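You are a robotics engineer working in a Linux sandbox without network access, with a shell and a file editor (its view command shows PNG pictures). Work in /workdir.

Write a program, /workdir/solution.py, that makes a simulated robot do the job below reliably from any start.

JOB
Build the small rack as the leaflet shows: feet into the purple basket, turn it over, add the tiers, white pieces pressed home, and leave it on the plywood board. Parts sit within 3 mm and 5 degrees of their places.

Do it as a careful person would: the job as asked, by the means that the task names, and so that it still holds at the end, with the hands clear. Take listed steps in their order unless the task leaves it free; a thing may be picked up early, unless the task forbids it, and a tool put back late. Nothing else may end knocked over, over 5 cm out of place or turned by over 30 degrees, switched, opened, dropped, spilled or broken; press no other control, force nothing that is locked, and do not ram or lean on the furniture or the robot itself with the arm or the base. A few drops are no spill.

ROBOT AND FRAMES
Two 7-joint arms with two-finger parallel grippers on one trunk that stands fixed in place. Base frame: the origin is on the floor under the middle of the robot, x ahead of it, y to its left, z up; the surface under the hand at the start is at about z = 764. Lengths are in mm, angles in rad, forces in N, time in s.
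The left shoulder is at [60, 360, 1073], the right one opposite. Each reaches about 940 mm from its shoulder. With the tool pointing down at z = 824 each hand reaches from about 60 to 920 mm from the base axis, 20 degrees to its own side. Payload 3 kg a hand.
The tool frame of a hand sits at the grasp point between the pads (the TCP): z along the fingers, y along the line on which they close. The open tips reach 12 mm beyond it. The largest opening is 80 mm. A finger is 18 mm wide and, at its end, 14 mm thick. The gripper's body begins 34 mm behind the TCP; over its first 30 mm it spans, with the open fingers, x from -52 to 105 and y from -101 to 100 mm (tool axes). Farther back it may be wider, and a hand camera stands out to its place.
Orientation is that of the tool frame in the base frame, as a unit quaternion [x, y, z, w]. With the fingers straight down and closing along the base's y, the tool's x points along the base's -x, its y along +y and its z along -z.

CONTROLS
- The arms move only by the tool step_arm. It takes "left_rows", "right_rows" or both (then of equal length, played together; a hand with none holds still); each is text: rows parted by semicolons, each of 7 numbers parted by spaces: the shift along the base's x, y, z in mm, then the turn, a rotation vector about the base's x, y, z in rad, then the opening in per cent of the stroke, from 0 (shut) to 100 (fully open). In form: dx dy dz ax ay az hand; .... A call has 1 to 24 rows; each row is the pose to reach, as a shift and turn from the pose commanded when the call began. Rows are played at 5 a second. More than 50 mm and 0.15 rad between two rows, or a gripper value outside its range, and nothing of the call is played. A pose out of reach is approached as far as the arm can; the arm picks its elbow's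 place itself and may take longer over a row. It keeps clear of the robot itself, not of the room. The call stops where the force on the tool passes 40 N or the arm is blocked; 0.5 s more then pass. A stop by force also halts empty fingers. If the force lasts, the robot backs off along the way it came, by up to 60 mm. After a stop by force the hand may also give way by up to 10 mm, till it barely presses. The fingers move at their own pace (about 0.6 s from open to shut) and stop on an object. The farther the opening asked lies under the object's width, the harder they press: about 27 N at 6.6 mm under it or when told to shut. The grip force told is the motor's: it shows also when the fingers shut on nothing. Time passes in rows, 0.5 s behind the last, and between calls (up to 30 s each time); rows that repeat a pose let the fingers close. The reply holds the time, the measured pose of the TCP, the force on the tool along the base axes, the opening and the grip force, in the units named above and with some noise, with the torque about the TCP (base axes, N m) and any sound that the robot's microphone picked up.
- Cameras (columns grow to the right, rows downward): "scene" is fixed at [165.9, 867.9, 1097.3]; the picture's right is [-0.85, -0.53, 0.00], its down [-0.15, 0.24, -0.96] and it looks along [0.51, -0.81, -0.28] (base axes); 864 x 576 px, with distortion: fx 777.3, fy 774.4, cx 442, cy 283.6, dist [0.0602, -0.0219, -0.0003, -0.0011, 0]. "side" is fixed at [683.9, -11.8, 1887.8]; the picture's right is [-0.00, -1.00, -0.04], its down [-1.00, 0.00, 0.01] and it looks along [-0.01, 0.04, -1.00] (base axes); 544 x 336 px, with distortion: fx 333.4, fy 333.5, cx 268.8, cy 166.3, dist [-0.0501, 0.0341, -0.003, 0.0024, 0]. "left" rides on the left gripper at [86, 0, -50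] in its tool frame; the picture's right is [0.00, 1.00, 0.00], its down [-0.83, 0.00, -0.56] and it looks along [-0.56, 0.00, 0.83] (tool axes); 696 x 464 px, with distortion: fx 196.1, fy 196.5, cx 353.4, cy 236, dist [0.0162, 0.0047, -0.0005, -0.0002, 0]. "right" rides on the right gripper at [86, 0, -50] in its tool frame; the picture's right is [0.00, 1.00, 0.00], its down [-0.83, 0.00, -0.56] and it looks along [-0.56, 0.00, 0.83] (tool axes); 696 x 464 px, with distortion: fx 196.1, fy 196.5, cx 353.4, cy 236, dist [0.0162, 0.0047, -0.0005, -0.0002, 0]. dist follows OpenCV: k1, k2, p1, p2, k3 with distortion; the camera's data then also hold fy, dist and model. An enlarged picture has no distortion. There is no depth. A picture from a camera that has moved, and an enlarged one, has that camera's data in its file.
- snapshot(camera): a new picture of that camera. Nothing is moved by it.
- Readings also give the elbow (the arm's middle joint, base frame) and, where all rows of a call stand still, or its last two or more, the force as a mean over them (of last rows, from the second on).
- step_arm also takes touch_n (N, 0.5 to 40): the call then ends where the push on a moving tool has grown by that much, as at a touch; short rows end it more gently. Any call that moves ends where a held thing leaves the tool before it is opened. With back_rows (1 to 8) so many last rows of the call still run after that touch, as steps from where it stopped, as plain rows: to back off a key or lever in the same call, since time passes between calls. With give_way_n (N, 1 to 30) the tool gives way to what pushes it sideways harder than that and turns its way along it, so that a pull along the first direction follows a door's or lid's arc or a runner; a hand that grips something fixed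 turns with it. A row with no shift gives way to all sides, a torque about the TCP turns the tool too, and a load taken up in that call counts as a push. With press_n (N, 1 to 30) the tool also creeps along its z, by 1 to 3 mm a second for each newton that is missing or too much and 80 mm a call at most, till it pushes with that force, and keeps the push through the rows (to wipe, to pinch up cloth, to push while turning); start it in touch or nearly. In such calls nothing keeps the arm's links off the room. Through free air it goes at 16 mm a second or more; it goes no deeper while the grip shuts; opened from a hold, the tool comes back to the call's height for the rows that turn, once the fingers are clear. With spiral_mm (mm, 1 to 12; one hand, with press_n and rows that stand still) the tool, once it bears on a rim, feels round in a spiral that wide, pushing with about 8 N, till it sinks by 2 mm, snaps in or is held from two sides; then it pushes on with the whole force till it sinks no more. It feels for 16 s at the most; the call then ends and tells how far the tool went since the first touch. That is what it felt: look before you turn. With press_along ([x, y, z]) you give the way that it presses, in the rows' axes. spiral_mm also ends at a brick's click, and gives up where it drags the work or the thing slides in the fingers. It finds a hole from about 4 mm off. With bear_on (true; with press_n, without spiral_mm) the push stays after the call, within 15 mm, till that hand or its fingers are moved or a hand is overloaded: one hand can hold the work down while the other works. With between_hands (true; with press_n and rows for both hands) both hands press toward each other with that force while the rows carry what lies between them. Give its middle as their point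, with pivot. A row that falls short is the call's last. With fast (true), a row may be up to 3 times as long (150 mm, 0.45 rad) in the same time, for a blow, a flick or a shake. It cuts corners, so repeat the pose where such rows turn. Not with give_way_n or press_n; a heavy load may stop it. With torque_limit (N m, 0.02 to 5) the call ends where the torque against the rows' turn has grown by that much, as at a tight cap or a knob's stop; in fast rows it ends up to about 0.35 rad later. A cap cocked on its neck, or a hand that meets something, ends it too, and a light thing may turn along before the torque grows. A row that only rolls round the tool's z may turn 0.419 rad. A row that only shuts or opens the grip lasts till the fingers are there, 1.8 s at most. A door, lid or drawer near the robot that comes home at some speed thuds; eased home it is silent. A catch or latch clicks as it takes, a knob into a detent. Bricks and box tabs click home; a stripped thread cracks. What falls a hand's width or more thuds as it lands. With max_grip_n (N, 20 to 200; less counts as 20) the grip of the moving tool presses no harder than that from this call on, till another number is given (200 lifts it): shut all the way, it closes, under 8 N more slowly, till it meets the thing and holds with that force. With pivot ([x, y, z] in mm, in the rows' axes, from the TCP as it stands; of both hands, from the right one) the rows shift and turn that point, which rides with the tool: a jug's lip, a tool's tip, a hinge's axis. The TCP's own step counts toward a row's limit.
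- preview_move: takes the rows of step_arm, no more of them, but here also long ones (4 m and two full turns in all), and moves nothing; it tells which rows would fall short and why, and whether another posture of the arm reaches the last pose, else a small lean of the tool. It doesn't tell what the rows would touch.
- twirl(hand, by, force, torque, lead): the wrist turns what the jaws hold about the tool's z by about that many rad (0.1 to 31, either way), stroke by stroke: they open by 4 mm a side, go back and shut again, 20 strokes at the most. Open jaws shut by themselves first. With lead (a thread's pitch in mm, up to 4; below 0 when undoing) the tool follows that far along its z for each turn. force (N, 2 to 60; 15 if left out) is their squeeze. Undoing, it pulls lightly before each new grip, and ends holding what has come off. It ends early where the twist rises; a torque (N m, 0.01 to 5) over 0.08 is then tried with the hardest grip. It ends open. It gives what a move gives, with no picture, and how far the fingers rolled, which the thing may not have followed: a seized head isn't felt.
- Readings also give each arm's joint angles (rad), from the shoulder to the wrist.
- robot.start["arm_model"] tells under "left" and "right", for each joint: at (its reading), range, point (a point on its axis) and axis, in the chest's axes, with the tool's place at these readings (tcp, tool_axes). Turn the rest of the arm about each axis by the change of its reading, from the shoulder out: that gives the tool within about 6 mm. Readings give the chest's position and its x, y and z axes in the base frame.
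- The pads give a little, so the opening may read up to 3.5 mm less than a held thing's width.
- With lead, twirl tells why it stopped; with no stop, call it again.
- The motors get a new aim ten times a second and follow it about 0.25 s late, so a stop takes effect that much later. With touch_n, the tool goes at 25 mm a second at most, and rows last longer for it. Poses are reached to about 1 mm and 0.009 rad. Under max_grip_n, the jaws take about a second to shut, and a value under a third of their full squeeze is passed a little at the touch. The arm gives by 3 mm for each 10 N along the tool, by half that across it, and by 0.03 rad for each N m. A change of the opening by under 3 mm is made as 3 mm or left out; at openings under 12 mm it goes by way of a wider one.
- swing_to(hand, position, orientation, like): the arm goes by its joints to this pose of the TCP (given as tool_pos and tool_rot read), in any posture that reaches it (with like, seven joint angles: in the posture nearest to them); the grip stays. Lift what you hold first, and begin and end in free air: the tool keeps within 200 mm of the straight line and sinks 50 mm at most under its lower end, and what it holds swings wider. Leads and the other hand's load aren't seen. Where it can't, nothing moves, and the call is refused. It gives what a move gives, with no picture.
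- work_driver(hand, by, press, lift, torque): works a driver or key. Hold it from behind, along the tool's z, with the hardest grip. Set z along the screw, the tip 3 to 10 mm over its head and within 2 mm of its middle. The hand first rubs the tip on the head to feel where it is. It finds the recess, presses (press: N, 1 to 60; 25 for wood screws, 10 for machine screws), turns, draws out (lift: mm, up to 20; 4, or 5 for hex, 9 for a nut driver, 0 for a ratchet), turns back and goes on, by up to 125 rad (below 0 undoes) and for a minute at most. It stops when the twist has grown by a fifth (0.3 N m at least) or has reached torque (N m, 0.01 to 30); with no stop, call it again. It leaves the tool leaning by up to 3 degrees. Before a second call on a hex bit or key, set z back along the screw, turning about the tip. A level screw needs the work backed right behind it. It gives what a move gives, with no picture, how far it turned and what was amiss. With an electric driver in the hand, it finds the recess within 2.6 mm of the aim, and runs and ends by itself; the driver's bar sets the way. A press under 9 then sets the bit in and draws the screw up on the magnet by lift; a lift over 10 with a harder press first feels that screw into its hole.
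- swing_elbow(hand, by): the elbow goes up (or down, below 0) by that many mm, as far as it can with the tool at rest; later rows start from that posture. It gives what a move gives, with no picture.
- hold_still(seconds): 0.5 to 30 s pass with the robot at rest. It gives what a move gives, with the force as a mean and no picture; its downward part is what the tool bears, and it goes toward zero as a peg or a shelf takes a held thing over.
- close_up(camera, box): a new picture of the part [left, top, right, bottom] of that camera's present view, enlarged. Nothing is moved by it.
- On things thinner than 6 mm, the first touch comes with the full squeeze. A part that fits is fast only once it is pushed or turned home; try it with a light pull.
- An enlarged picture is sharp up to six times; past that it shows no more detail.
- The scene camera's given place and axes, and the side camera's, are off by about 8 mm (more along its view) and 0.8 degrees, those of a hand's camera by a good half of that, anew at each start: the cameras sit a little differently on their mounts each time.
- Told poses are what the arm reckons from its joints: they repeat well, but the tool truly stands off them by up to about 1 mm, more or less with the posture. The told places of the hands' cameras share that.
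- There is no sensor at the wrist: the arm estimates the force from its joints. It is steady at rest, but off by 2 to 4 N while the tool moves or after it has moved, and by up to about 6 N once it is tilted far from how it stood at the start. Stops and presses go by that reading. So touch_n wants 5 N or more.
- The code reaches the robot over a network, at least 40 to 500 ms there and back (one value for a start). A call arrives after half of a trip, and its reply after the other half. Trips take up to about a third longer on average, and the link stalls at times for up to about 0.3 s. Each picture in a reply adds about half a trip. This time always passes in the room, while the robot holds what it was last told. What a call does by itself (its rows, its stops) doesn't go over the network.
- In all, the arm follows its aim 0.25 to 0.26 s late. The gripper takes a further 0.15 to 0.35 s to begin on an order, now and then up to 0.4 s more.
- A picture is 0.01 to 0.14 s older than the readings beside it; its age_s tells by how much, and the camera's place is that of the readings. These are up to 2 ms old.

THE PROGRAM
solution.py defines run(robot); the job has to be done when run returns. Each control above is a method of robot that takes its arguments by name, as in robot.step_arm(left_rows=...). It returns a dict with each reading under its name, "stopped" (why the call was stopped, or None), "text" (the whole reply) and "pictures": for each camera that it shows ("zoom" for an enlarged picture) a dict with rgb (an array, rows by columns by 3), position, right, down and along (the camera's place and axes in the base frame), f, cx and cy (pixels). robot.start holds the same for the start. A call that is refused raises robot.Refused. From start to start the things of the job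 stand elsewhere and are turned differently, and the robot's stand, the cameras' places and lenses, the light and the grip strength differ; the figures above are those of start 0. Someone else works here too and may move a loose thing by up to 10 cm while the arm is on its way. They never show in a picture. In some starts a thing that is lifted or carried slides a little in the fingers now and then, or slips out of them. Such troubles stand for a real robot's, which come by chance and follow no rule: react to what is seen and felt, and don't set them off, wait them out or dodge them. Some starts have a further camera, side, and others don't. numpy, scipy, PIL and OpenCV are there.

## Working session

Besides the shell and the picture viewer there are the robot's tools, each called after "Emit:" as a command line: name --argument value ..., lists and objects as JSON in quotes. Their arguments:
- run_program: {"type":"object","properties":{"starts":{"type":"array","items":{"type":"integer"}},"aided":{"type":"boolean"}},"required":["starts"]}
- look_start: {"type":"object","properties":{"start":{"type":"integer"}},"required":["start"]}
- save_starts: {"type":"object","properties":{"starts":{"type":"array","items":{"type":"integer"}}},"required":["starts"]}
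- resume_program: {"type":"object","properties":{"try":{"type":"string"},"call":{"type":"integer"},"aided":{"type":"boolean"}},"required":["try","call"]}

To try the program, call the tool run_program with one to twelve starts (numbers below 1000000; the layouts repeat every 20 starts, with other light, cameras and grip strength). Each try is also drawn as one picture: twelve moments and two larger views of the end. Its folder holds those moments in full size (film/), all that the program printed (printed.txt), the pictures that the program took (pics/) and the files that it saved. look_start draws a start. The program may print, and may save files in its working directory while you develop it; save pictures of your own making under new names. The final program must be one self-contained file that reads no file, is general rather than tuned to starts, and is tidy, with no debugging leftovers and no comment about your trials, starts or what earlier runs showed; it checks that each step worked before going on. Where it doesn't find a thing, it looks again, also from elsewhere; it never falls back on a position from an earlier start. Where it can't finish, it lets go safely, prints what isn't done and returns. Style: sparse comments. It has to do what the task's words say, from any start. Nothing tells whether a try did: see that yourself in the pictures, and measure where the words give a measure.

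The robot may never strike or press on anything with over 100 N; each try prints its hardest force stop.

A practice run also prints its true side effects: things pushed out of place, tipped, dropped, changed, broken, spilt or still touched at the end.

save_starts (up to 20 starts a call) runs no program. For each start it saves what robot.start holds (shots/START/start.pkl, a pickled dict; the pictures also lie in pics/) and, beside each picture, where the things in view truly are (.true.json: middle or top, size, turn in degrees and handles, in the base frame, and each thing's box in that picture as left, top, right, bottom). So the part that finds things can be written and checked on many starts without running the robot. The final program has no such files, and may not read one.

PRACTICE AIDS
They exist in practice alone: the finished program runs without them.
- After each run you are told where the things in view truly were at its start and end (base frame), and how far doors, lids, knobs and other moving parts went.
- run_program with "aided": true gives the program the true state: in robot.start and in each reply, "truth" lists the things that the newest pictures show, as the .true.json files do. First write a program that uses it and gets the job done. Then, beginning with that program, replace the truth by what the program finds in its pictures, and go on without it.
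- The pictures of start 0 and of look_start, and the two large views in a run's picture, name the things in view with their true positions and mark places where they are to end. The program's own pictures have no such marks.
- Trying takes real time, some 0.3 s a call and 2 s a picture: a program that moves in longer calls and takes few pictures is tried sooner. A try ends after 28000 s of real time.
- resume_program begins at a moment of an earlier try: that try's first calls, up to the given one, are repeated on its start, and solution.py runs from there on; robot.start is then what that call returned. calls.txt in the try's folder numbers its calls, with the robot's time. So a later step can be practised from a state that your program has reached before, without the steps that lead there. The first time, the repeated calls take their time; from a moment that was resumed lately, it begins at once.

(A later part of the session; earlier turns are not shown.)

```bash
cd /workdir/runs; d=$(ls -d */ | tail -1); cut -c1-150 $d/printed.txt | sed 's/ st[0-9]* q.*\] */ /' | head -90; ls $d/*.jpg
```

```text
dict_keys(['stopped', 'text', 't', 'left_tool_pos', 'left_tool_rot', 'left_contact_force', 'left_moment', 'left_finger_gap', 'left_gripper_force', 'le
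[-0.038, -0.503, -0.058, 2.498, -0.028, 1.145, -0.08] 1.8000000000000114 angles: [2.285, 0.642, -2.492, 2.478, 0.401, 1.229, -0.45]
right_elbow: [8.2, -224.0, 1365.2]
chest position: [-0.1, 0.0, 1073.1]
chest axes: [[1.0, 0.0, -0.0001], [0.0, 1.0, 0.0], [0.0001, 0.0, 1.0]]
[-0.037, -0.503, -0.058, 2.498, -0.033, 1.148, -0.077] 5.199999999999989  angles: [-0.037, -0.503, -0.058, 2.498, -0.033, 1.148, -0.077]
right_elbow: [-20.0, -362.0, 1390.0]
chest position: [-0.2, 0.0, 1073.1]
chest axes: [[1.0, 0.0, 0.0], [0.0, 1.0, 0.0], [0.0, 0.0, 1.0]]
left hand would fall short: row 2 (row 2: the arm is stretched; short by 223.0 mm and 0.0 rad; no clear posture reaches the last pose from here)
side held [-0.7 0.4 68.1 | 179.9 -0.2 180.0] 0.8780487804878049 rack [606.7 51.5 844.3 | 90.6 -0.1 0.1] 0.6885245901639344
   #19 t152 l p[606.2, 136.2, 911.8] e[ 1.9 -0.9 10.3] a[-0.4 -0.4  0.3] F[0.8, 1.0, 19.3] M[-0.2  0.2  0.2] gap5.2 st503 q[ 0.3  0.3  0.1  2.1 -0.   
push end heard: snap [ 1.1  0.3 -0.7]
side held [0.7 -2.0 68.2 | 179.9 -0.2 178.9] 0.9113924050632911 rack [607.5 49.6 844.9 | 90.7 -0.0 0.1] 0.6194690265486725
   #38 t183 r p[609.6, -34.3, 912.3] e[ 2.3  1.4 10.2] a[ 0.3 -0.7 -0. ] F[-2.3, -1.1, 17.6] M[ 0.1 -0.1  0.2] gap5.2 st548 q[ 0.4  0.5  0.2  1.9 -0.1
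push end heard: snap [ 0.4  0.4 -0.8]
G [[  0.     0.99   0.16 541.5 ]
 [  1.    -0.    -0.   335.  ]
 [ -0.     0.16  -0.99 810.  ]
 [  0.     0.     0.     1.  ]]
   #43 t194 l p[527.6, 334.6, 898.8] e[ 0.2 -0.4 -0.1] a[ 0.1 -0.2  0.2] F[-0.5, 0.2, 2.4] M[ 0.   0.2 -0.2] gap36.0 st349 q[ 0.3  0.  -0.3  2.6 -0.  
   #44 t196 l p[540.4, 334.9, 809.8] e[-1.1 -0.1 -0.2] a[ 0.1 -0.2  0.2] F[-0.4, 1.1, 2.1] M[-0.1  0.2 -0.1] gap36.0 st369 q[ 0.2  0.3 -0.1  2.5  0.2 
   #45 t198 l p[540.5, 334.9, 809.9] e[-1.  -0.1 -0.1] a[ 0.2 -0.3  0.2] F[-0.3, 1.1, 2.5] M[-0.2  0.2 -0.1] gap9.1 st368 q[ 0.2  0.3 -0.1  2.5  0.2  
   #46 t199 l p[540.8, 334.9, 824.8] e[-0.7 -0.1 -0.2] a[ 0.1 -0.1  0.2] F[0.4, 0.3, 0.6] M[-0.1  0.3 -0. ] gap9.1 st367 q[ 0.3  0.3 -0.2  2.6  0.2  0
   #47 t201 l p[540.7, 334.8, 1019.9] e[-0.8 -0.2 -0.1] a[ 0.1 -0.1  0.2] F[0.1, 0.4, 0.6] M[-0.2  0.2 -0. ] gap9.1 st387 q[ 0.4 -0.2 -0.3  2.5 -0.1  
own [0.0 57.0 1.1 | 0.0 -0.1 -170.2] [0.0 56.1 0.8 | -0.0 0.0 -171.0] 0.6241610738255033
   #49 t204 l p[550.7, 48.9, 1008.3] e[-0.6  0.1 -0.1] a[ 0.  -0.  -0.2] F[0.7, 1.3, 2.0] M[-0.2  0.6 -0.2] gap9.1 st482 q[ 0.6  0.1  0.   2.1 -0.1  0
   #50 t205 l p[550.4, 48.7, 958.2] e[-0.9 -0.1 -0.2] a[-0.1  0.   0.3] F[0.6, 0.0, 1.4] M[ 0.1  0.3 -0.2] gap9.1 st472 q[ 0.6  0.2  0.   2.2 -0.2  0.
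own [0.2 57.0 1.1 | -0.0 0.0 -170.0] [607.2 49.4 844.9 | 91.1 -0.0 0.0] 0.6510067114093959 0.8888888888888888
rel own [0.6 0.5 121.7 | -0.0 0.0 0.3]
   #52 t209 r p[550.4, -105.0, 1080.6] e[-0.1  0.8 -0.4] a[ 0.1 -0.1 -0.1] F[-2.3, -2.9, -0.6] M[ 0.3 -0.1  0. ] gap18.2 st433 q[ 0.6 -0.1 -0.2  2.3  
other [-2.1 55.8 -0.4 | -0.6 0.2 -170.0] [608.5 50.0 844.5 | 90.6 0.0 -0.1] 0.6600985221674877 0.7954545454545454
rel other [-2.3 2.6 123.5 | 1.1 -0.2 0.4]
   #55 t211 l p[552.8, 52.0, 950.3] e[-0.6 -0.2 -0. ] a[ 0.1 -0.4  0.1] F[-0.3, -0.6, 2.2] M[0.2 0.2 0. ] gap9.1 st468 q[ 0.6  0.2 -0.   2.2 -0.2  0.6
   #56 t212 l p[552.7, 51.9, 945.6] e[-0.7 -0.3  0.3] a[ 0.1 -0.4  0.1] F[-0.5, 0.0, 3.3] M[ 0.2  0.3 -0. ] gap9.1 st467 q[ 0.6  0.2 -0.   2.2 -0.2  0
   #57 t213 l p[553.5, 52.5, 941.2] e[-0.5  0.1 -0.1] a[ 0.1 -0.4  0.1] F[0.1, 0.0, 3.2] M[ 0.   0.3 -0. ] gap9.1 st467 q[ 0.6  0.2 -0.   2.2 -0.2  0.
   #58 t215 l p[553.5, 52.6, 937.9] e[-0.5  0.5  0.6] a[ 0.3 -0.4  0.1] F[0.1, 0.0, 4.2] M[-0.   0.4 -0. ] gap9.1 st466 q[ 0.6  0.2 -0.   2.2 -0.2  0.
   #59 t216 l p[553.4, 52.1, 937.7] e[-0.5  0.4  4.4] a[ 0.3 -0.6  0.1] F[0.2, 1.4, 10.8] M[ 0.1  0.4 -0. ] gap9.1 st466 q[ 0.6  0.2 -0.   2.2 -0.2  0
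push end  [-0.  -0.1  1.4]
   #60 t218 l p[552.9, 52.6, 937.8] e[-0.5  0.5  0.1] a[-0.  -0.2 -0. ] F[0.4, 0.7, 3.4] M[-0.   0.4  0.1] gap9.1 st465 q[ 0.6  0.2 -0.   2.2 -0.2  0.
       purple basket [609.0, 52.0, 821.0] 90.0 0 [798.0, 844.0]
       small pink basket [609.0, 52.0, 924.0] -90.0 1 [900.0, 948.0]
       small foot panel [609.0, -33.0, 800.0] 90.0 180 [772.0, 828.0]
       small foot panel [609.0, 137.0, 800.0] 90.0 180 [772.0, 828.0]
       small side panel [609.0, 137.0, 881.0] -90.0 0 [833.0, 930.0]
       small side panel [609.0, -33.0, 881.0] -90.0 0 [833.0, 930.0]
   #63 t220 l p[552.9, 52.5, 937.9] e[-0.5  0.4  0.2] a[-0.  -0.2 -0. ] F[0.6, 0.3, 2.9] M[0.  0.4 0.1] gap30.1 st465 q[ 0.6  0.2 -0.   2.2 -0.2  0.6 
   #64 t221 l p[539.8, 51.9, 1006.3] e[-0.7 -0.1 -0.2] a[-0.  -0.2  0.2] F[-0.4, 1.2, 1.0] M[-0.2  0.  -0.1] gap30.1 st468 q[ 0.6  0.1  0.   2.2 -0.2 
       purple basket [609.0, 52.0, 821.0] 90.0 0 [798.0, 844.0]
       small pink basket [609.0, 52.0, 923.0] -90.0 0 [900.0, 946.0]
       small foot panel [609.0, -33.0, 800.0] 90.0 180 [772.0, 828.0]
       small foot panel [609.0, 137.0, 800.0] 90.0 180 [772.0, 828.0]
       small side panel [609.0, 137.0, 881.0] -90.0 0 [833.0, 930.0]
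       small side panel [609.0, -33.0, 881.0] -90.0 0 [833.0, 930.0]
   #66 t225 r p[450.4, -400.0, 1100.0] e[0.4 0.  0. ] a[ 0.1 -0.2 -0.1] F[-0.4, -1.0, -0.3] M[0.1 0.  0. ] gap18.2 st383 q[ 0.1 -0.5 -0.2  2.5 -0.1  1
   #67 t228 l p[605.8, 134.4, 1019.1] e[-0.8 -0.2  0.1] a[0.1 0.3 0.1] F[-1.0, -0.9, 0.9] M[0.  0.1 0. ] gap0.0 st527 q[ 0.5  0.2 -0.1  2.   0.   1.  
   #68 t229 l p[605.7, 134.4, 975.2] e[-0.9 -0.2  0.2] a[ 0.1  0.3 -0.1] F[-0.2, 0.8, 1.3] M[0.  0.2 0. ] gap0.0 st516 q[ 0.6  0.2 -0.2  2.   0.1  0.9
   #69 t231 l p[606.0, 134.2, 967.1] e[-0.6 -0.4 -0.9] a[ 0.1  0.3 -0. ] F[0.3, 1.0, 1.4] M[-0.3  0.2  0.1] gap0.0 st515 q[ 0.6  0.3 -0.2  2.   0.1  0
   #70 t232 l p[606.9, 134.8, 963.9] e[-0.3 -0.  -0.1] a[ 0.1  0.3 -0. ] F[-0.3, 0.8, 1.7] M[0.1 0.  0.1] gap0.0 st515 q[ 0.6  0.3 -0.2  2.   0.1  0.9
   #71 t234 l p[606.9, 134.7, 960.1] e[-0.1  0.1  0.1] a[ 0.1  0.3 -0. ] F[0.0, 0.7, 1.8] M[-0.   0.1 -0. ] gap0.0 st514 q[ 0.6  0.3 -0.2  2.   0.1  0
   #72 t235 l p[606.8, 134.5, 958.4] e[ 0.  -0.   2.4] a[-0.   0.2 -0. ] F[-0.9, 1.4, 7.7] M[0.  0.2 0. ] gap0.0 st513 q[ 0.6  0.3 -0.2  2.   0.1  0.9
   #73 t237 l p[606.8, 134.3, 958.3] e[ 0.2 -0.3  6.3] a[-0.1  0.  -0. ] F[-0.1, 1.3, 14.5] M[0.1 0.2 0. ] gap0.0 st512 q[ 0.6  0.3 -0.2  2.   0.1  0.
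   #74 t238 l p[607.1, 134.2, 958.2] e[ 0.6 -0.6 10.2] a[-0.1 -0.1 -0.1] F[-1.4, 2.1, 20.0] M[ 0.1  0.3 -0. ] gap0.0 st512 q[ 0.6  0.3 -0.2  2.   0.1 
   #75 t240 l p[607.4, 134.0, 958.3] e[ 1.3 -1.1 14.3] a[-0.2 -0.3 -0.1] F[-2.4, 1.6, 27.3] M[ 0.1  0.3 -0. ] gap0.0 st512 q[ 0.6  0.3 -0.2  2.   0.1 
   #76 t241 l p[607.5, 134.1, 958.2] e[ 2.  -1.4 16.5] a[-0.4 -0.6 -0.1] F[-0.3, 1.3, 32.4] M[ 0.1  0.3 -0.1] gap0.0 st511 q[ 0.6  0.3 -0.2  2.   0.1 
push end  [ 0.9 -0.5 -0.8]
   #77 t243 l p[607.2, 133.8, 958.7] e[-0.3 -0.3  0.5] a[0.2 0.1 0. ] F[0.3, 0.3, 4.3] M[0.  0.3 0. ] gap0.0 st511 q[ 0.6  0.3 -0.2  2.   0.1  0.8  0.
   #78 t244 l p[605.8, 134.6, 1018.4] e[-0.8  0.  -0.6] a[-0.   0.  -0.1] F[0.0, 0.6, 2.3] M[-0.   0.2  0.2] gap0.0 st526 q[ 0.6  0.2 -0.2  2.   0.   
       purple basket [610.0, 52.0, 821.0] 90.0 0 [798.0, 844.0]
       small pink basket [610.0, 52.0, 923.0] -90.0 0 [900.0, 946.0]
       small foot panel [610.0, -33.0, 800.0] 90.0 180 [772.0, 828.0]
       small foot panel [610.0, 137.0, 800.0] 90.0 180 [772.0, 828.0]
       small side panel [610.0, 137.0, 881.0] -90.0 0 [833.0, 929.0]
       small side panel [610.0, -33.0, 881.0] -90.0 0 [833.0, 930.0]
   #80 t246 l p[607.9, -35.8, 1018.6] e[-0.8 -0.4 -0.3] a[0.2 0.1 0.1] F[-0.5, -0.2, 1.2] M[0.  0.3 0.2] gap0.0 st609 q[ 0.7  0.4 -0.1  1.6  0.   1.1 
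   #81 t247 l p[608.0, -35.4, 974.2] e[-0.7  0.  -0.7] a[0.2 0.1 0.1] F[0.5, 0.3, 0.2] M[-0.1  0.3 -0. ] gap0.0 st599 q[ 0.7  0.5 -0.1  1.6  0.   1.  
   #82 t249 l p[608.1, -35.6, 967.5] e[-0.6 -0.2 -0.4] a[0.1 0.1 0.1] F[-0.3, -0.1, 1.1] M[-0.2  0.1  0.1] gap0.0 st598 q[ 0.7  0.5 -0.1  1.7  0.   1.
   #83 t250 l p[608.4, -35.5, 964.1] e[-0.9 -0.2  0.2] a[0.2 0.1 0.1] F[0.2, -0.1, 1.6] M[-0.   0.2 -0. ] gap0.0 st598 q[ 0.7  0.5 -0.1  1.7  0.   1. 
   #84 t252 l p[609.5, -34.6, 959.8] e[-0.   0.6 -0.1] a[0.2 0.1 0.1] F[-0.4, -0.5, 1.9] M[0.1 0.1 0. ] gap0.0 st597 q[ 0.7  0.5 -0.1  1.7  0.   1.   
   #85 t253 l p[608.7, -35.8, 958.8] e[-0.2  0.1  2.9] a[ 0.1 -0.1  0.1] F[-0.8, 0.5, 7.1] M[ 0.2  0.1 -0.1] gap0.0 st596 q[ 0.7  0.5 -0.1  1.7  0.   
   #86 t255 l p[608.9, -36.2, 958.7] e[-0.  -0.6  6.8] a[-0.1 -0.2  0.1] F[-1.5, 0.8, 13.4] M[ 0.1  0.1 -0.1] gap0.0 st596 q[ 0.7  0.5 -0.1  1.7  0.  
   #87 t256 l p[609.3, -36.2, 958.4] e[ 0.5 -1.2 10.5] a[-0.2 -0.5  0.1] F[-1.8, 0.5, 19.8] M[ 0.1  0.1 -0.1] gap0.0 st595 q[ 0.7  0.5 -0.1  1.7  0.  
   #88 t258 l p[609.4, -36.3, 958.3] e[ 1.  -1.9 14.4] a[-0.4 -0.5  0.1] F[-1.8, -0.1, 24.2] M[ 0.1  0.2 -0.1] gap0.0 st595 q[ 0.7  0.5 -0.1  1.7  0. 
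   #89 t259 l p[609.5, -36.8, 958.2] e[ 1.7 -3.1 18.3] a[-0.5 -0.6  0.1] F[-1.3, 0.5, 30.4] M[ 0.1  0.2 -0.1] gap0.0 st595 q[ 0.7  0.5 -0.1  1.7  0.  
push end  [ 0.8 -1.4 -0.7]
   #90 t261 l p[609.5, -36.9, 958.7] e[ 0.  -0.1  0.5] a[0.1 0.  0. ] F[-0.1, 0.2, 3.9] M[0.2 0.1 0. ] gap0.0 st595 q[ 0.7  0.5 -0.1  1.7  0.   1.   0
   #91 t262 l p[608.2, -34.9, 1018.3] e[-0.5  0.5 -0.6] a[0.2 0.2 0.1] F[-1.0, -0.4, 1.2] M[-0.   0.   0.2] gap0.0 st609 q[ 0.7  0.4 -0.1  1.6  0.   1
       purple basket [611.0, 51.0, 821.0] 90.0 0 [798.0, 844.0]
       small pink basket [611.0, 50.0, 923.0] -90.0 0 [900.0, 946.0]
       small foot panel [611.0, -34.0, 800.0] 90.0 180 [772.0, 828.0]
007_start0//v001_left_side.jpg
007_start0//v002_right_side.jpg
007_start0//v003_left_own.jpg
007_start0//v004_left_own.jpg
007_start0//v005_right_other.jpg
```

```bash
cd /workdir; ls; ls dev runs; wc -l dev/*.py; cat dev/a_geom.py dev/b_shapes.py dev/b_models.py
```

```text
dev
mont.py
pics
runs
shots
solution.py
start0
tmp
dev:
a_geom.py
b_models.py
b_models_param.py
b_shapes.py
c_vision.py
d_arms.py
dbg.py
exp2.py
exp3.py
lib0.py
lib1.py
measure0.py
measure1.py
test1.py

runs:
002_start7
003_start0
004_start0
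005_start0
006_start0
007_start0
   58 dev/a_geom.py
   86 dev/b_models.py
   54 dev/b_models_param.py
   78 dev/b_shapes.py
  212 dev/c_vision.py
  117 dev/d_arms.py
   26 dev/dbg.py
   90 dev/exp2.py
   92 dev/exp3.py
   69 dev/lib0.py
   45 dev/lib1.py
   41 dev/measure0.py
   62 dev/measure1.py
   28 dev/test1.py
 1058 total
import cv2
import numpy as np
from scipy.spatial import ConvexHull
from scipy.spatial.transform import Rotation

# ---------------------------------------------------------------- poses


def pose(p=(0, 0, 0), R=None):
    T = np.eye(4)
    T[:3, 3] = p
    if R is not None:
        T[:3, :3] = R
    return T


def shift(x=0.0, y=0.0, z=0.0):
    return pose((x, y, z))


def turn(axis, degrees):
    return pose(R=Rotation.from_euler(axis, degrees, degrees=True).as_matrix())


def inv(T):
    return pose(-T[:3, :3].T @ T[:3, 3], T[:3, :3].T)


def apply(T, points):
    return np.asarray(points, float) @ T[:3, :3].T + T[:3, 3]


def rotvec(R):
    return Rotation.from_matrix(R[:3, :3]).as_rotvec()


def twist(v):
    return pose(v[:3], Rotation.from_rotvec(v[3:]).as_matrix())


def untwist(T):
    return np.r_[T[:3, 3], rotvec(T)]


def unit(v):
    return v / np.maximum(np.linalg.norm(v, axis=-1, keepdims=True), 1e-9)


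def heading(T):
    return np.degrees(np.arctan2(T[1, 0], T[0, 0]))


def lean(T):
    return np.degrees(np.arccos(np.clip(T[2, 2], -1, 1)))


def apart(A, B):
    return np.linalg.norm(A[:3, 3] - B[:3, 3]), np.degrees(np.linalg.norm(rotvec(inv(A) @ B)))


# ---------------------------------------------------------------- shapes


class Shape:
    """Edges to look for, with the convex solids that may hide them."""

    def __init__(self):
        self.points = np.zeros((0, 3))
        self.tangents = np.zeros((0, 3))
        self.rods = []
        self.solids = []
        self.hulls = []

    def add(self, points, tangents):
        self.points = np.vstack([self.points, points])
        self.tangents = np.vstack([self.tangents, unit(np.broadcast_to(tangents, points.shape))])

    def line(self, a, b, count):
        a, b = np.array(a, float), np.array(b, float)
        self.add(a + np.outer((np.arange(count) + 0.5) / count, b - a), b - a)

    def outline(self, corners, counts):
        for a, b, count in zip(corners, np.roll(corners, -1, 0), counts):
            self.line(a, b, count)

    def oval(self, centre, u, v, count, span=(0, 360)):
        a = np.radians(span[0] + (np.arange(count) + 0.5) / count * (span[1] - span[0]))
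        c, s = np.cos(a)[:, None], np.sin(a)[:, None]
        self.add(np.array(centre) + c * u + s * v, c * v - s * u)

    def ring(self, x, y, z, r, count=16):
        self.oval((x, y, z), np.array([r, 0, 0]), np.array([0, r, 0]), count)

    def solid(self, corners):
        corners = np.array(corners, float)
        hull = ConvexHull(corners)
        self.solids.append(np.unique(hull.equations.round(5), axis=0))
        self.hulls.append(corners[hull.vertices])

    def block(self, xs, ys, zs):
        self.solid([(x, y, z) for x in xs for y in ys for z in zs])

    def rod(self, x, y, z0, z1, r, count):
        a = np.arange(12) * np.pi / 6
        self.solid([(x + r * np.cos(t), y + r * np.sin(t), z) for t in a for z in (z0, z1)])
        self.rods.append((x, y, z0, z1, r, count))

    def edges(self, eye):
        """Edge points and their directions for an eye at this place."""
        points, tangents = [self.points], [self.tangents]
        for x, y, z0, z1, r, count in self.rods:
            towards = np.arctan2(eye[1] - y, eye[0] - x)
            half = np.arccos(min(1.0, r / max(np.hypot(eye[0] - x, eye[1] - y), 1e-6)))
            z = z0 + (np.arange(count) + 0.5) / count * (z1 - z0)
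            for a in (towards - half, towards + half):
                points.append(np.c_[np.full(count, x + r * np.cos(a)), np.full(count, y + r * np.sin(a)), z])
                tangents.append(np.tile([0.0, 0.0, 1.0], (count, 1)))
        return np.vstack(points), np.vstack(tangents)

    def hides(self, eye, points, skin=0.25):
        """Which points lie behind or inside this shape, seen from the eye."""
        hidden = np.zeros(len(points), bool)
        rays = points - eye
        for planes in self.solids:
            start = planes[:, :3] @ eye + planes[:, 3] + skin
            slope = rays @ planes[:, :3].T
            t = -start / np.where(np.abs(slope) < 1e-9, 1e-9, slope)
            enter = np.where(slope < 0, t, 0).max(1)
            leave = np.where(slope >= 0, t, 1).min(1)
            hidden |= np.maximum(enter, 0) < np.minimum(leave, 1)
        return hidden


def octagon(a, b, cut, z):
    return np.array([(a, b - cut, z), (a - cut, b, z), (cut - a, b, z), (-a, b - cut, z),
                     (-a, cut - b, z), (cut - a, -b, z), (a - cut, -b, z), (a, cut - b, z)], float)


EX, EY, EZ = np.eye(3)
SOCKET_X, SOCKET_Y = 85.0, 52.0
BOSS, TUB, PEG = 27.0, 46.0, 11.0
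POST = {"foot": 45.0, "side": 75.0, "handle": 22.0}
RAIL = {"foot": 34.0, "side": 72.0, "handle": 44.0}


def basket_shape():
    """Origin in the middle of the rim's top, x along the basket, z out of it."""
    s = Shape()
    for i in (-1, 1):
        for j in (-1, 1):
            x, y = i * SOCKET_X, j * SOCKET_Y
            s.rod(x, y, -BOSS, 0, 9.35, 5)
            s.ring(x, y, 0, 6.6)
            s.ring(x, y, -BOSS, 5.65, 12)
            s.ring(x, y, 0.3 - BOSS, 9.3)
            outward = np.degrees(np.arctan2(j, i))
            s.oval((x, y, -0.4), 9.35 * EX, 9.35 * EY, 8, (outward - 70, outward + 70))
        for z in (-2.0, -9.0):
            s.line((-76, 60 * i, z), (76, 60 * i, z), 24)
            s.line((93 * i, -43, z), (93 * i, 43, z), 16)
    mouth, floor = octagon(77.9, 53.9, 16.8, 0), octagon(72.2, 48.05, 14.5, -TUB)
    s.outline(mouth, [3, 18, 3, 12] * 2)
    s.outline(floor, [3, 18, 3, 12] * 2)
    s.solid(np.vstack([octagon(80, 56, 17, -0.01), floor]))
    s.solid(np.vstack([octagon(93, 60, 8, -2), octagon(93, 60, 8, -9), octagon(91, 58, 8, 0)]))
    return s


def piece_shape(kind):
    """Origin midway between the shoulders of the lower pegs, x along the piece, z up its posts."""
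    s = Shape()
    post, rail = POST[kind], RAIL[kind]
    for x in (-SOCKET_Y, SOCKET_Y):
        s.rod(x, 0, 0, post, 7.55, int(post / 5))
        s.ring(x, 0, 0.6, 7.55)
        s.ring(x, 0, post - 0.6, 7.55)
        s.rod(x, 0, -7, 0, 4.4, 3)
        s.ring(x, 0, 0.2 - PEG, 2.9, 8)
        if kind == "side":
            s.rod(x, 0, post, post + 7, 4.4, 3)
            s.ring(x, 0, post + PEG - 0.2, 2.9, 8)
    if kind == "handle":
        arch = [(51.2 * np.cos(a), 17.2 + 26.8 * np.sin(a)) for a in np.linspace(0, np.pi, 13)]
        s.solid([(x, y, z) for x, z in arch + [(-45, 3.9), (45, 3.9)] for y in (-3.05, 3.05)])
        for y in (-3.05, 3.05):
            s.oval((0, y, 17.2), 51.2 * EX, 26.8 * EZ, 24, (18, 162))
            s.oval((0, y, 15.7), 29.4 * EX, 16.2 * EZ, 12, (20, 160))
            s.line((-43, y, 3.9), (43, y, 3.9), 16)
            s.line((-24, y, 15.1), (24, y, 15.1), 8)
        return s
    s.block((-45, 45), (-1.25, 1.25), (3.3, rail))
    s.block((-45, 45), (-3, 3), (rail - (7 if kind == "side" else 4), rail))
    s.block((-45, 45), (-3, 3), (3.3, 5.8))
    windows = [(x, 18.1, 10.4, 8) for x in (-29, 0, 29)]
    if kind == "side":
        windows = [(0, 36.1, 24.8, 20)] + [(x, z, 7.4, 4) for x in (-35, 35) for z in (19, 53)]
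    for j in (-1, 1):
        s.line((-43, 3 * j, rail), (43, 3 * j, rail), 16)
        s.line((-43, 3 * j, 3.3), (43, 3 * j, 3.3), 16)
        for x, z, r, count in windows:
            s.oval((x, 1.25 * j, z), r * EX, r * EZ, count)
    return s


def hand_shape(gap):
    s = Shape()
    for j in (-1, 1):
        inner = j * max(gap / 2 - 0.3, 0)
        s.block((-10.5, 10.5), (inner, inner + j * 15.5), (-14, 13.5))
        s.solid([(x, inner + j * y, z) for x in (-12, 12) for y, z in ((1, -10), (16, -6), (1, -36), (30, -36))])
    s.block((-33, 33), (-103, 103), (-130, -33))
    return s


def stand_shape():
    s = Shape()
    s.block((-64, 64), (-14, 14), (-PEG - 1, 0.2))
    return s


SHAPES = {"basket": basket_shape(), **{kind: piece_shape(kind) for kind in POST}}
STAND = stand_shape()
```

```bash
cd /workdir; cat dev/c_vision.py dev/d_arms.py dev/dbg.py
```

```text
# ---------------------------------------------------------------- fitting shapes to pictures


class Body:
    """Rigid group of shapes; its pose is in the base frame, or in the tool frame of the hand that holds it."""

    def __init__(self, members, T, hand=None, name=""):
        self.members = [(members, np.eye(4))] if isinstance(members, Shape) else members
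        self.T, self.hand, self.name = T, hand, name

    def world(self, tools):
        return self.T if self.hand is None else tools[self.hand] @ self.T

    def hides(self, view, points):
        T, hidden = self.world(view.tools), np.zeros(len(points), bool)
        for shape, place in self.members:
            back = inv(T @ place)
            hidden |= shape.hides(apply(back, view.eye), apply(back, points))
        return hidden

    def edges(self, view):
        T, points, tangents = self.world(view.tools), [], []
        for shape, place in self.members:
            p, t = shape.edges(apply(inv(T @ place), view.eye))
            points.append(apply(place, p))
            tangents.append(t @ place[:3, :3].T)
        return np.vstack(points), np.vstack(tangents)

    def corners(self):
        return np.vstack([apply(place, hull) for shape, place in self.members for hull in shape.hulls])


class Lens:
    """A camera's data as told, and the correction of its mount."""

    def __init__(self, picture, tool=None):
        self.picture = {key: value for key, value in picture.items() if key != "rgb"}
        self.size = np.array(picture["rgb"].shape[1::-1], float)
        self.mount = None if tool is None else inv(tool) @ told_pose(picture)
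        self.fix = np.eye(4)


def told_pose(picture):
    u, _, vt = np.linalg.svd(np.array([picture["right"], picture["down"], picture["along"]], float).T)
    return pose(picture["position"], u @ vt)


def pixels(picture, points):
    """Picture positions of points given in the camera's axes."""
    x, y = (points[..., i] / np.maximum(points[..., 2], 1e-3) for i in (0, 1))
    if picture.get("dist") is not None:
        k1, k2, p1, p2, k3 = picture["dist"]
        r2 = np.minimum(x * x + y * y, 8.0)
        radial = 1 + r2 * (k1 + r2 * (k2 + r2 * k3))
        x, y = (x * radial + 2 * p1 * x * y + p2 * (r2 + 2 * x * x),
                y * radial + 2 * p2 * x * y + p1 * (r2 + 2 * y * y))
    return np.stack([picture["f"] * x + picture["cx"], picture.get("fy", picture["f"]) * y + picture["cy"]], -1)


def sample(image, uv, outside=0.0):
    uv = np.clip(uv, -1e4, 1e4).astype(np.float32)
    return cv2.remap(image, uv[..., 0], uv[..., 1], cv2.INTER_LINEAR, borderValue=(outside,) * 4)


class View:
    def __init__(self, picture, lens, tools, gaps):
        self.picture, self.lens, self.tools, self.gaps = picture, lens, tools, gaps
        self.rgb = picture["rgb"]
        self.told = told_pose(picture)
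        self.hands = [Body(hand_shape(gaps[hand]), tools[hand]) for hand in tools]
        rgb = cv2.GaussianBlur(self.rgb.astype(np.float32), (0, 0), 0.8)
        total = rgb.sum(2) + 40
        self.features = np.dstack([1.5 * np.sqrt(total / 765), (rgb[..., 0] - rgb[..., 1]) / total,
                                   (rgb[..., 2] - rgb[..., 1]) / total])
        self.ridges = {}

    @property
    def T(self):
        return self.told @ self.lens.fix

    @property
    def eye(self):
        return self.T[:3, 3]

    def project(self, points):
        return pixels(self.picture, apply(inv(self.T), points))

    def covers(self, points, border=3):
        local = apply(inv(self.T), points)
        uv = pixels(self.picture, local)
        size = np.array(self.rgb.shape[1::-1])
        return (local[..., 2] > 15) & np.all((uv > border) & (uv < size - 1 - border), -1)

    def visible_edges(self, body, others):
        """The body's edge points in sight (in its own frame) and their normals in the picture."""
        points, tangents = body.edges(self)
        T = body.world(self.tools)
        keep = np.nonzero(self.covers(apply(T, points)))[0]
        for blocker in [body] + [b for b in others if b is not body] + self.hands:
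            if len(keep):
                keep = keep[~blocker.hides(self, apply(T, points[keep]))]
        points, tangents = points[keep], tangents[keep]
        along = self.project(apply(T, points + 0.3 * tangents)) - self.project(apply(T, points))
        return points, unit(along)[:, ::-1] * [1, -1]

    def contrast(self, uv, normals, reach):
        """Places and strengths of the picture's edges along each normal."""
        steps = np.arange(-reach - 1, reach + 1.01, 0.5)
        line = sample(self.features, uv[:, None] + steps[None, :, None] * normals[:, None], np.nan)
        g = np.nan_to_num(np.linalg.norm(line[:, 2:] - line[:, :-2], axis=2))
        before, at, after = g[:, :-2], g[:, 1:-1], g[:, 2:]
        peak = (at > before) & (at >= after) & (before > 0) & (after > 0)
        place = steps[2:-2] + np.clip(0.25 * (before - after) / np.minimum(before - 2 * at + after, -1e-9), -0.5, 0.5)
        return place, peak * at ** 2 / (at ** 2 + 0.03 ** 2)

    def ridge_maps(self, blur):
        """Edge strength for eight directions, spread by so many pixels."""
        blur = float(np.clip(round(blur), 1, 6))
        if blur not in self.ridges:
            dx, dy = (cv2.Sobel(self.features, cv2.CV_32F, *d, scale=1 / 8) for d in ((1, 0), (0, 1)))
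            xx, xy, yy = (dx * dx).sum(2), (dx * dy).sum(2), (dy * dy).sum(2)
            maps = []
            for a in np.arange(8) * np.pi / 4:
                g = np.maximum((xx - yy) * np.float32(np.cos(a)) + 2 * xy * np.float32(np.sin(a)) - 0.5 * (xx + yy), 0)
                g = g / (xx + yy + 0.03 ** 2)
                maps.append(cv2.GaussianBlur(g, (0, 0), blur) - cv2.blur(g, (int(8 * blur) + 5,) * 2))
            self.ridges[blur] = np.array(maps)
        return self.ridges[blur]


def grid(**ranges):
    """Pose offsets: for each named axis (x, y, z in mm; rx, ry, rz in degrees) a reach and a step."""
    axes = [np.arange(-ranges[k][0], ranges[k][0] + 1e-6, ranges[k][1]) if k in ranges else np.zeros(1)
            for k in ("x", "y", "z", "rx", "ry", "rz")]
    return np.stack(np.meshgrid(*axes, indexing="ij"), -1).reshape(-1, 6) * np.r_[1, 1, 1, [np.pi / 180] * 3]


def search(views, body, others, offsets, blur_mm=1.0):
    """Moves the body to the offset at which most of its edges meet edges of the pictures."""
    turns = Rotation.from_rotvec(offsets[:, 3:]).as_matrix().astype(np.float32)
    score = np.zeros(len(offsets))
    for view in views:
        points, normals = view.visible_edges(body, others)
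        if len(points) < 10:
            continue
        stride = 1 + len(points) // 260
        points, normals = points[::stride].astype(np.float32), normals[::stride]
        local = inv(view.T) @ body.world(view.tools)
        maps = view.ridge_maps(blur_mm * view.picture["f"] / np.median(apply(local, points)[:, 2]))
        bins = np.round(np.arctan2(normals[:, 1], normals[:, 0]) * 8 / np.pi).astype(int) % 8
        for k in range(0, len(offsets), 2000):
            moved = points @ turns[k:k + 2000].transpose(0, 2, 1) + offsets[k:k + 2000, None, :3]
            u, v = np.moveaxis(np.round(pixels(view.picture, apply(local, moved))), -1, 0)
            inside = (u >= 0) & (v >= 0) & (u < maps.shape[2]) & (v < maps.shape[1])
            found = maps[bins, np.where(inside, v, 0).astype(int), np.where(inside, u, 0).astype(int)]
            score[k:k + 2000] += (found * inside).sum(1) * stride
    body.T = body.T @ twist(offsets[score.argmax()])


def fit(views, bodies, spreads, others=(), lenses=(), widths=(4.0, 2.5, 1.5, 1.0)):
    """Adjusts the bodies' poses (and the lenses' mounts) till their edges lie on those of the pictures.

    A spread says how far each axis (mm, degrees) is expected to change. Returns for each body and view
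    how many edge points were in sight and how many of them met an edge."""
    others = list(bodies) + [b for b in others if b not in bodies]
    starts = [b.T for b in bodies] + [np.eye(4)] * len(lenses)
    spread = np.array(list(spreads) + [(5, 5, 5, 0.5, 0.5, 0.5)] * len(lenses), float)
    prior = 0.25 / (spread * np.r_[1, 1, 1, [np.pi / 180] * 3]).ravel() ** 2
    tally = np.zeros((len(bodies), len(views), 2))
    for width in widths:
        matches = []
        for i, body in enumerate(bodies):
            for j, view in enumerate(views):
                points, normals = view.visible_edges(body, others)
                if len(points) >= 5:
                    uv = view.project(apply(body.world(view.tools), points))
                    matches.append((i, j, points, normals, uv, *view.contrast(uv, normals, round(3 * width + 1))))
        for _ in range(3):
            now = [b.T for b in bodies] + [lens.fix for lens in lenses]
            H = np.diag(prior)
            pull = -prior * np.concatenate([untwist(inv(a) @ b) for a, b in zip(starts, now)])
            for i, j, points, normals, uv, place, strength in matches:
                view = views[j]
                local = inv(view.T) @ bodies[i].world(view.tools)
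                seen = apply(local, points)
                miss = place - ((pixels(view.picture, seen) - uv) * normals).sum(1)[:, None]
                vote = strength * np.exp(-0.5 * (miss / (1.3 * width)) ** 2)
                best = (np.arange(len(points)), vote.argmax(1))
                miss, weight = miss[best], vote[best] / (1 + (miss[best] / width) ** 2)
                tally[i, j] = len(points), ((np.abs(miss) < 1.3) & (strength[best] > 0.15)).sum()
                slope = np.c_[normals, -(normals * seen[:, :2]).sum(1) / seen[:, 2]] * view.picture["f"] / seen[:, 2:]
                J = np.zeros((len(points), len(prior)))
                own = slope @ local[:3, :3]
                J[:, 6 * i:6 * i + 6] = np.c_[own, np.cross(points, own)]
                if view.lens in lenses:
                    k = 6 * (len(bodies) + lenses.index(view.lens))
                    J[:, k:k + 6] = -np.c_[slope, np.cross(seen, slope)]
                H = H + 0.2 * J.T @ (J * weight[:, None])
                pull = pull + 0.2 * J.T @ (weight * miss)
            step = np.linalg.solve(H, pull).reshape(-1, 6)
            for body, v in zip(bodies, step):
                body.T = body.T @ twist(v)
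            for lens, v in zip(lenses, step[len(bodies):]):
                lens.fix = lens.fix @ twist(v)
    return tally


def match(tally):
    """Share of the edge points in sight that met an edge."""
    return tally[..., 1].sum() / max(tally[..., 0].sum(), 40)


# ---------------------------------------------------------------- arms and cameras

HANDS = ("left", "right")
SIDE = {"left": 1, "right": -1}
OTHER = {"left": "right", "right": "left"}
DOWN = turn("y", 180)


class Trouble(Exception):
    pass


def blend(A, B, share):
    R = Rotation.from_rotvec(share * rotvec(B @ inv(A))).as_matrix() @ A[:3, :3]
    return pose(A[:3, 3] + share * (B[:3, 3] - A[:3, 3]), R)


def subdivide(start, path, step, swing):
    rows = []
    for A, B in zip([start] + path, path):
        distance, angle = apart(A, B)
        count = max(1, int(np.ceil(distance / step)), int(np.ceil(angle / swing)))
        rows += [blend(A, B, (k + 1) / count) for k in range(count)]
    return rows


class Arms:
    def __init__(self, robot):
        self.robot = robot
        self.now = dict(robot.start)
        self.aim = self.tools()
        self.opening = {hand: self.gap(hand) for hand in HANDS}
        self.heard = ""
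        chest = np.array(self.now["chest position"])
        self.shoulder = {hand: chest + robot.start["arm_model"][hand]["point"][0] for hand in HANDS}
        self.lenses = {name: Lens(picture, self.tool(name) if name in HANDS else None)
                       for name, picture in robot.start["pictures"].items()}

    def tool(self, hand):
        return pose(self.now[hand + "_tool_pos"], Rotation.from_quat(self.now[hand + "_tool_rot"]).as_matrix())

    def tools(self):
        return {hand: self.tool(hand) for hand in HANDS}

    def gap(self, hand):
        return self.now[hand + "_finger_gap"]

    def force(self, hand):
        return np.array(self.now[hand + "_contact_force"])

    def stretch(self, hand, T):
        """Distance from shoulder to wrist that this tool pose needs at the least."""
        reach = T[:3, 3] - 207 * T[:3, 2] - self.shoulder[hand]
        along = reach @ T[:3, 2]
        return np.hypot(along, np.linalg.norm(reach - along * T[:3, 2]) - 88)

    def note(self, reply):
        self.now.update({key: value for key, value in reply.items() if key != "pictures"})
        self.heard += " ".join(line for line in reply["text"].split("\n") if line.startswith("heard"))
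        return reply

    def play(self, paths, step=45.0, swing=8.0, rest=1, loaded=False, **options):
        """Moves the hands along their paths; returns why the move was stopped, or None."""
        rows = {hand: subdivide(self.aim[hand], list(path), step, swing) for hand, path in paths.items()}
        count = max(len(r) for r in rows.values()) + rest
        rows = {hand: r + r[-1:] * (count - len(r)) for hand, r in rows.items()}
        size = int(np.ceil(count / np.ceil(count / 21)))
        for k in range(0, count, size):
            text = {hand + "_rows": ";".join(
                "%.2f %.2f %.2f %.5f %.5f %.5f %.1f" % (*(T[:3, 3] - self.aim[hand][:3, 3]),
                                                        *rotvec(T @ inv(self.aim[hand])),
                                                        np.clip(self.opening[hand] / 0.8, 0, 100))
                for T in r[k:k + size]) for hand, r in rows.items()}
            reply = self.note(self.robot.step_arm(**text, **options))
            stopped = reply["stopped"]
            for hand, r in rows.items():
                self.aim[hand] = r[k:k + size][-1]
                distance, angle = apart(self.aim[hand], self.tool(hand))
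                TRACE(self, hand, reply)
                if stopped or (not loaded and (distance > 4 or angle > 2)):
                    self.aim[hand] = self.tool(hand)
                    stopped = stopped or "the %s arm fell short" % hand
            if stopped:
                return stopped
        return None

    def move(self, hand, *path, **options):
        stopped = self.play({hand: path}, **options)
        if stopped:
            raise Trouble(stopped)

    def jaws(self, hand, opening):
        self.opening[hand] = opening
        self.play({hand: [self.aim[hand]]}, rest=2, loaded=True)

    def view_of(self, camera, picture):
        return View(picture, self.lenses[camera], self.tools(), {hand: self.gap(hand) for hand in HANDS})

    def snapshot(self, camera):
        return SEEN(camera, self.view_of(camera, self.robot.snapshot(camera=camera)["pictures"][camera]))

    def close_up(self, camera, points, most=4.0):
        """An enlarged picture that takes in these points, as far as the camera sees them."""
        lens = self.lenses[camera]
        told = told_pose(lens.picture) if lens.mount is None else self.tool(camera) @ lens.mount
        uv = np.clip(pixels(lens.picture, apply(inv(told @ lens.fix), points)), 0, lens.size)
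        half = lens.size / 2 * np.clip(((uv.max(0) - uv.min(0)) / lens.size).max(), 1 / most, 0.8)
        middle = np.clip((uv.max(0) + uv.min(0)) / 2, half, lens.size - half)
        box = [round(float(v), 1) for v in np.r_[middle - half, middle + half]]
        return SEEN(camera, self.view_of(camera, self.robot.close_up(camera=camera, box=box)["pictures"]["zoom"]))

    def viewpoint(self, hand, target, distance, attitude):
        """Tool pose of this attitude whose camera looks straight at the target."""
        camera = attitude @ self.lenses[hand].mount
        return pose(np.asarray(target) - distance * camera[:3, 2] - camera[:3, 3] + attitude[:3, 3], attitude[:3, :3])
def overlay(view,bodies,others=(),scale=1.5):
    im=cv2.resize(view.rgb[...,::-1],None,fx=scale,fy=scale,interpolation=cv2.INTER_CUBIC)
    for b in bodies:
        pts,n=view.visible_edges(b,list(bodies)+list(others))
        if len(pts)==0: continue
        uv=view.project(apply(b.world(view.tools),pts)); pl,st=view.contrast(uv,n,3)
        ok=((np.abs(pl)<1.3)&(st>0.15)).any(1)
        for a,g in zip(uv,ok): cv2.circle(im,tuple(int(v) for v in ((a+.5)*scale-.5)*16),int(13*scale),(0,255,0) if g else (0,0,255),-1,cv2.LINE_AA,4)
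    return im
def show(T):
    e=Rotation.from_matrix(T[:3,:3]).as_euler('ZYX',degrees=True)
    return '[%.1f %.1f %.1f | %.1f %.1f %.1f]'%(*T[:3,3],*e)
import pickle,time
VERB=[True]; NV=[0]; T00=time.time()
def TRACE(a,h,r):
    extra=[l for l in r['text'].split('\n') if not l.startswith(('left_','right_','chest','t:','left joints','right joints'))]
    if VERB[0] or extra:
        e=a.tool(h)[:3,3]-a.aim[h][:3,3]; an=np.degrees(rotvec(a.tool(h)@inv(a.aim[h])))
        print('   #%d t%.0f %s p%s e%s a%s F%s M%s gap%.1f st%.0f q%s'%(a.robot._n,r['t'],h[0],r[h+'_tool_pos'],e.round(1),an.round(1),r[h+'_contact_force'],np.round(r[h+'_moment'],1),r[h+'_finger_gap'],a.stretch(h,a.tool(h)),np.round(r[h+'_joint angles'],1)),extra or '')
def SEEN(cam,v):
    NV[0]+=1; v.name='v%03d_%s'%(NV[0],cam)
    pickle.dump(dict(picture=v.picture,tools=v.tools,gaps=v.gaps,cam=cam,fix=v.lens.fix),open(v.name+'.pkl','wb'))
    return v
def DRAW(v,bodies,others=(),tag=''):
    cv2.imwrite(v.name+'_'+tag+'.jpg',overlay(v,bodies,others))
np.set_printoptions(suppress=True,linewidth=200)
```

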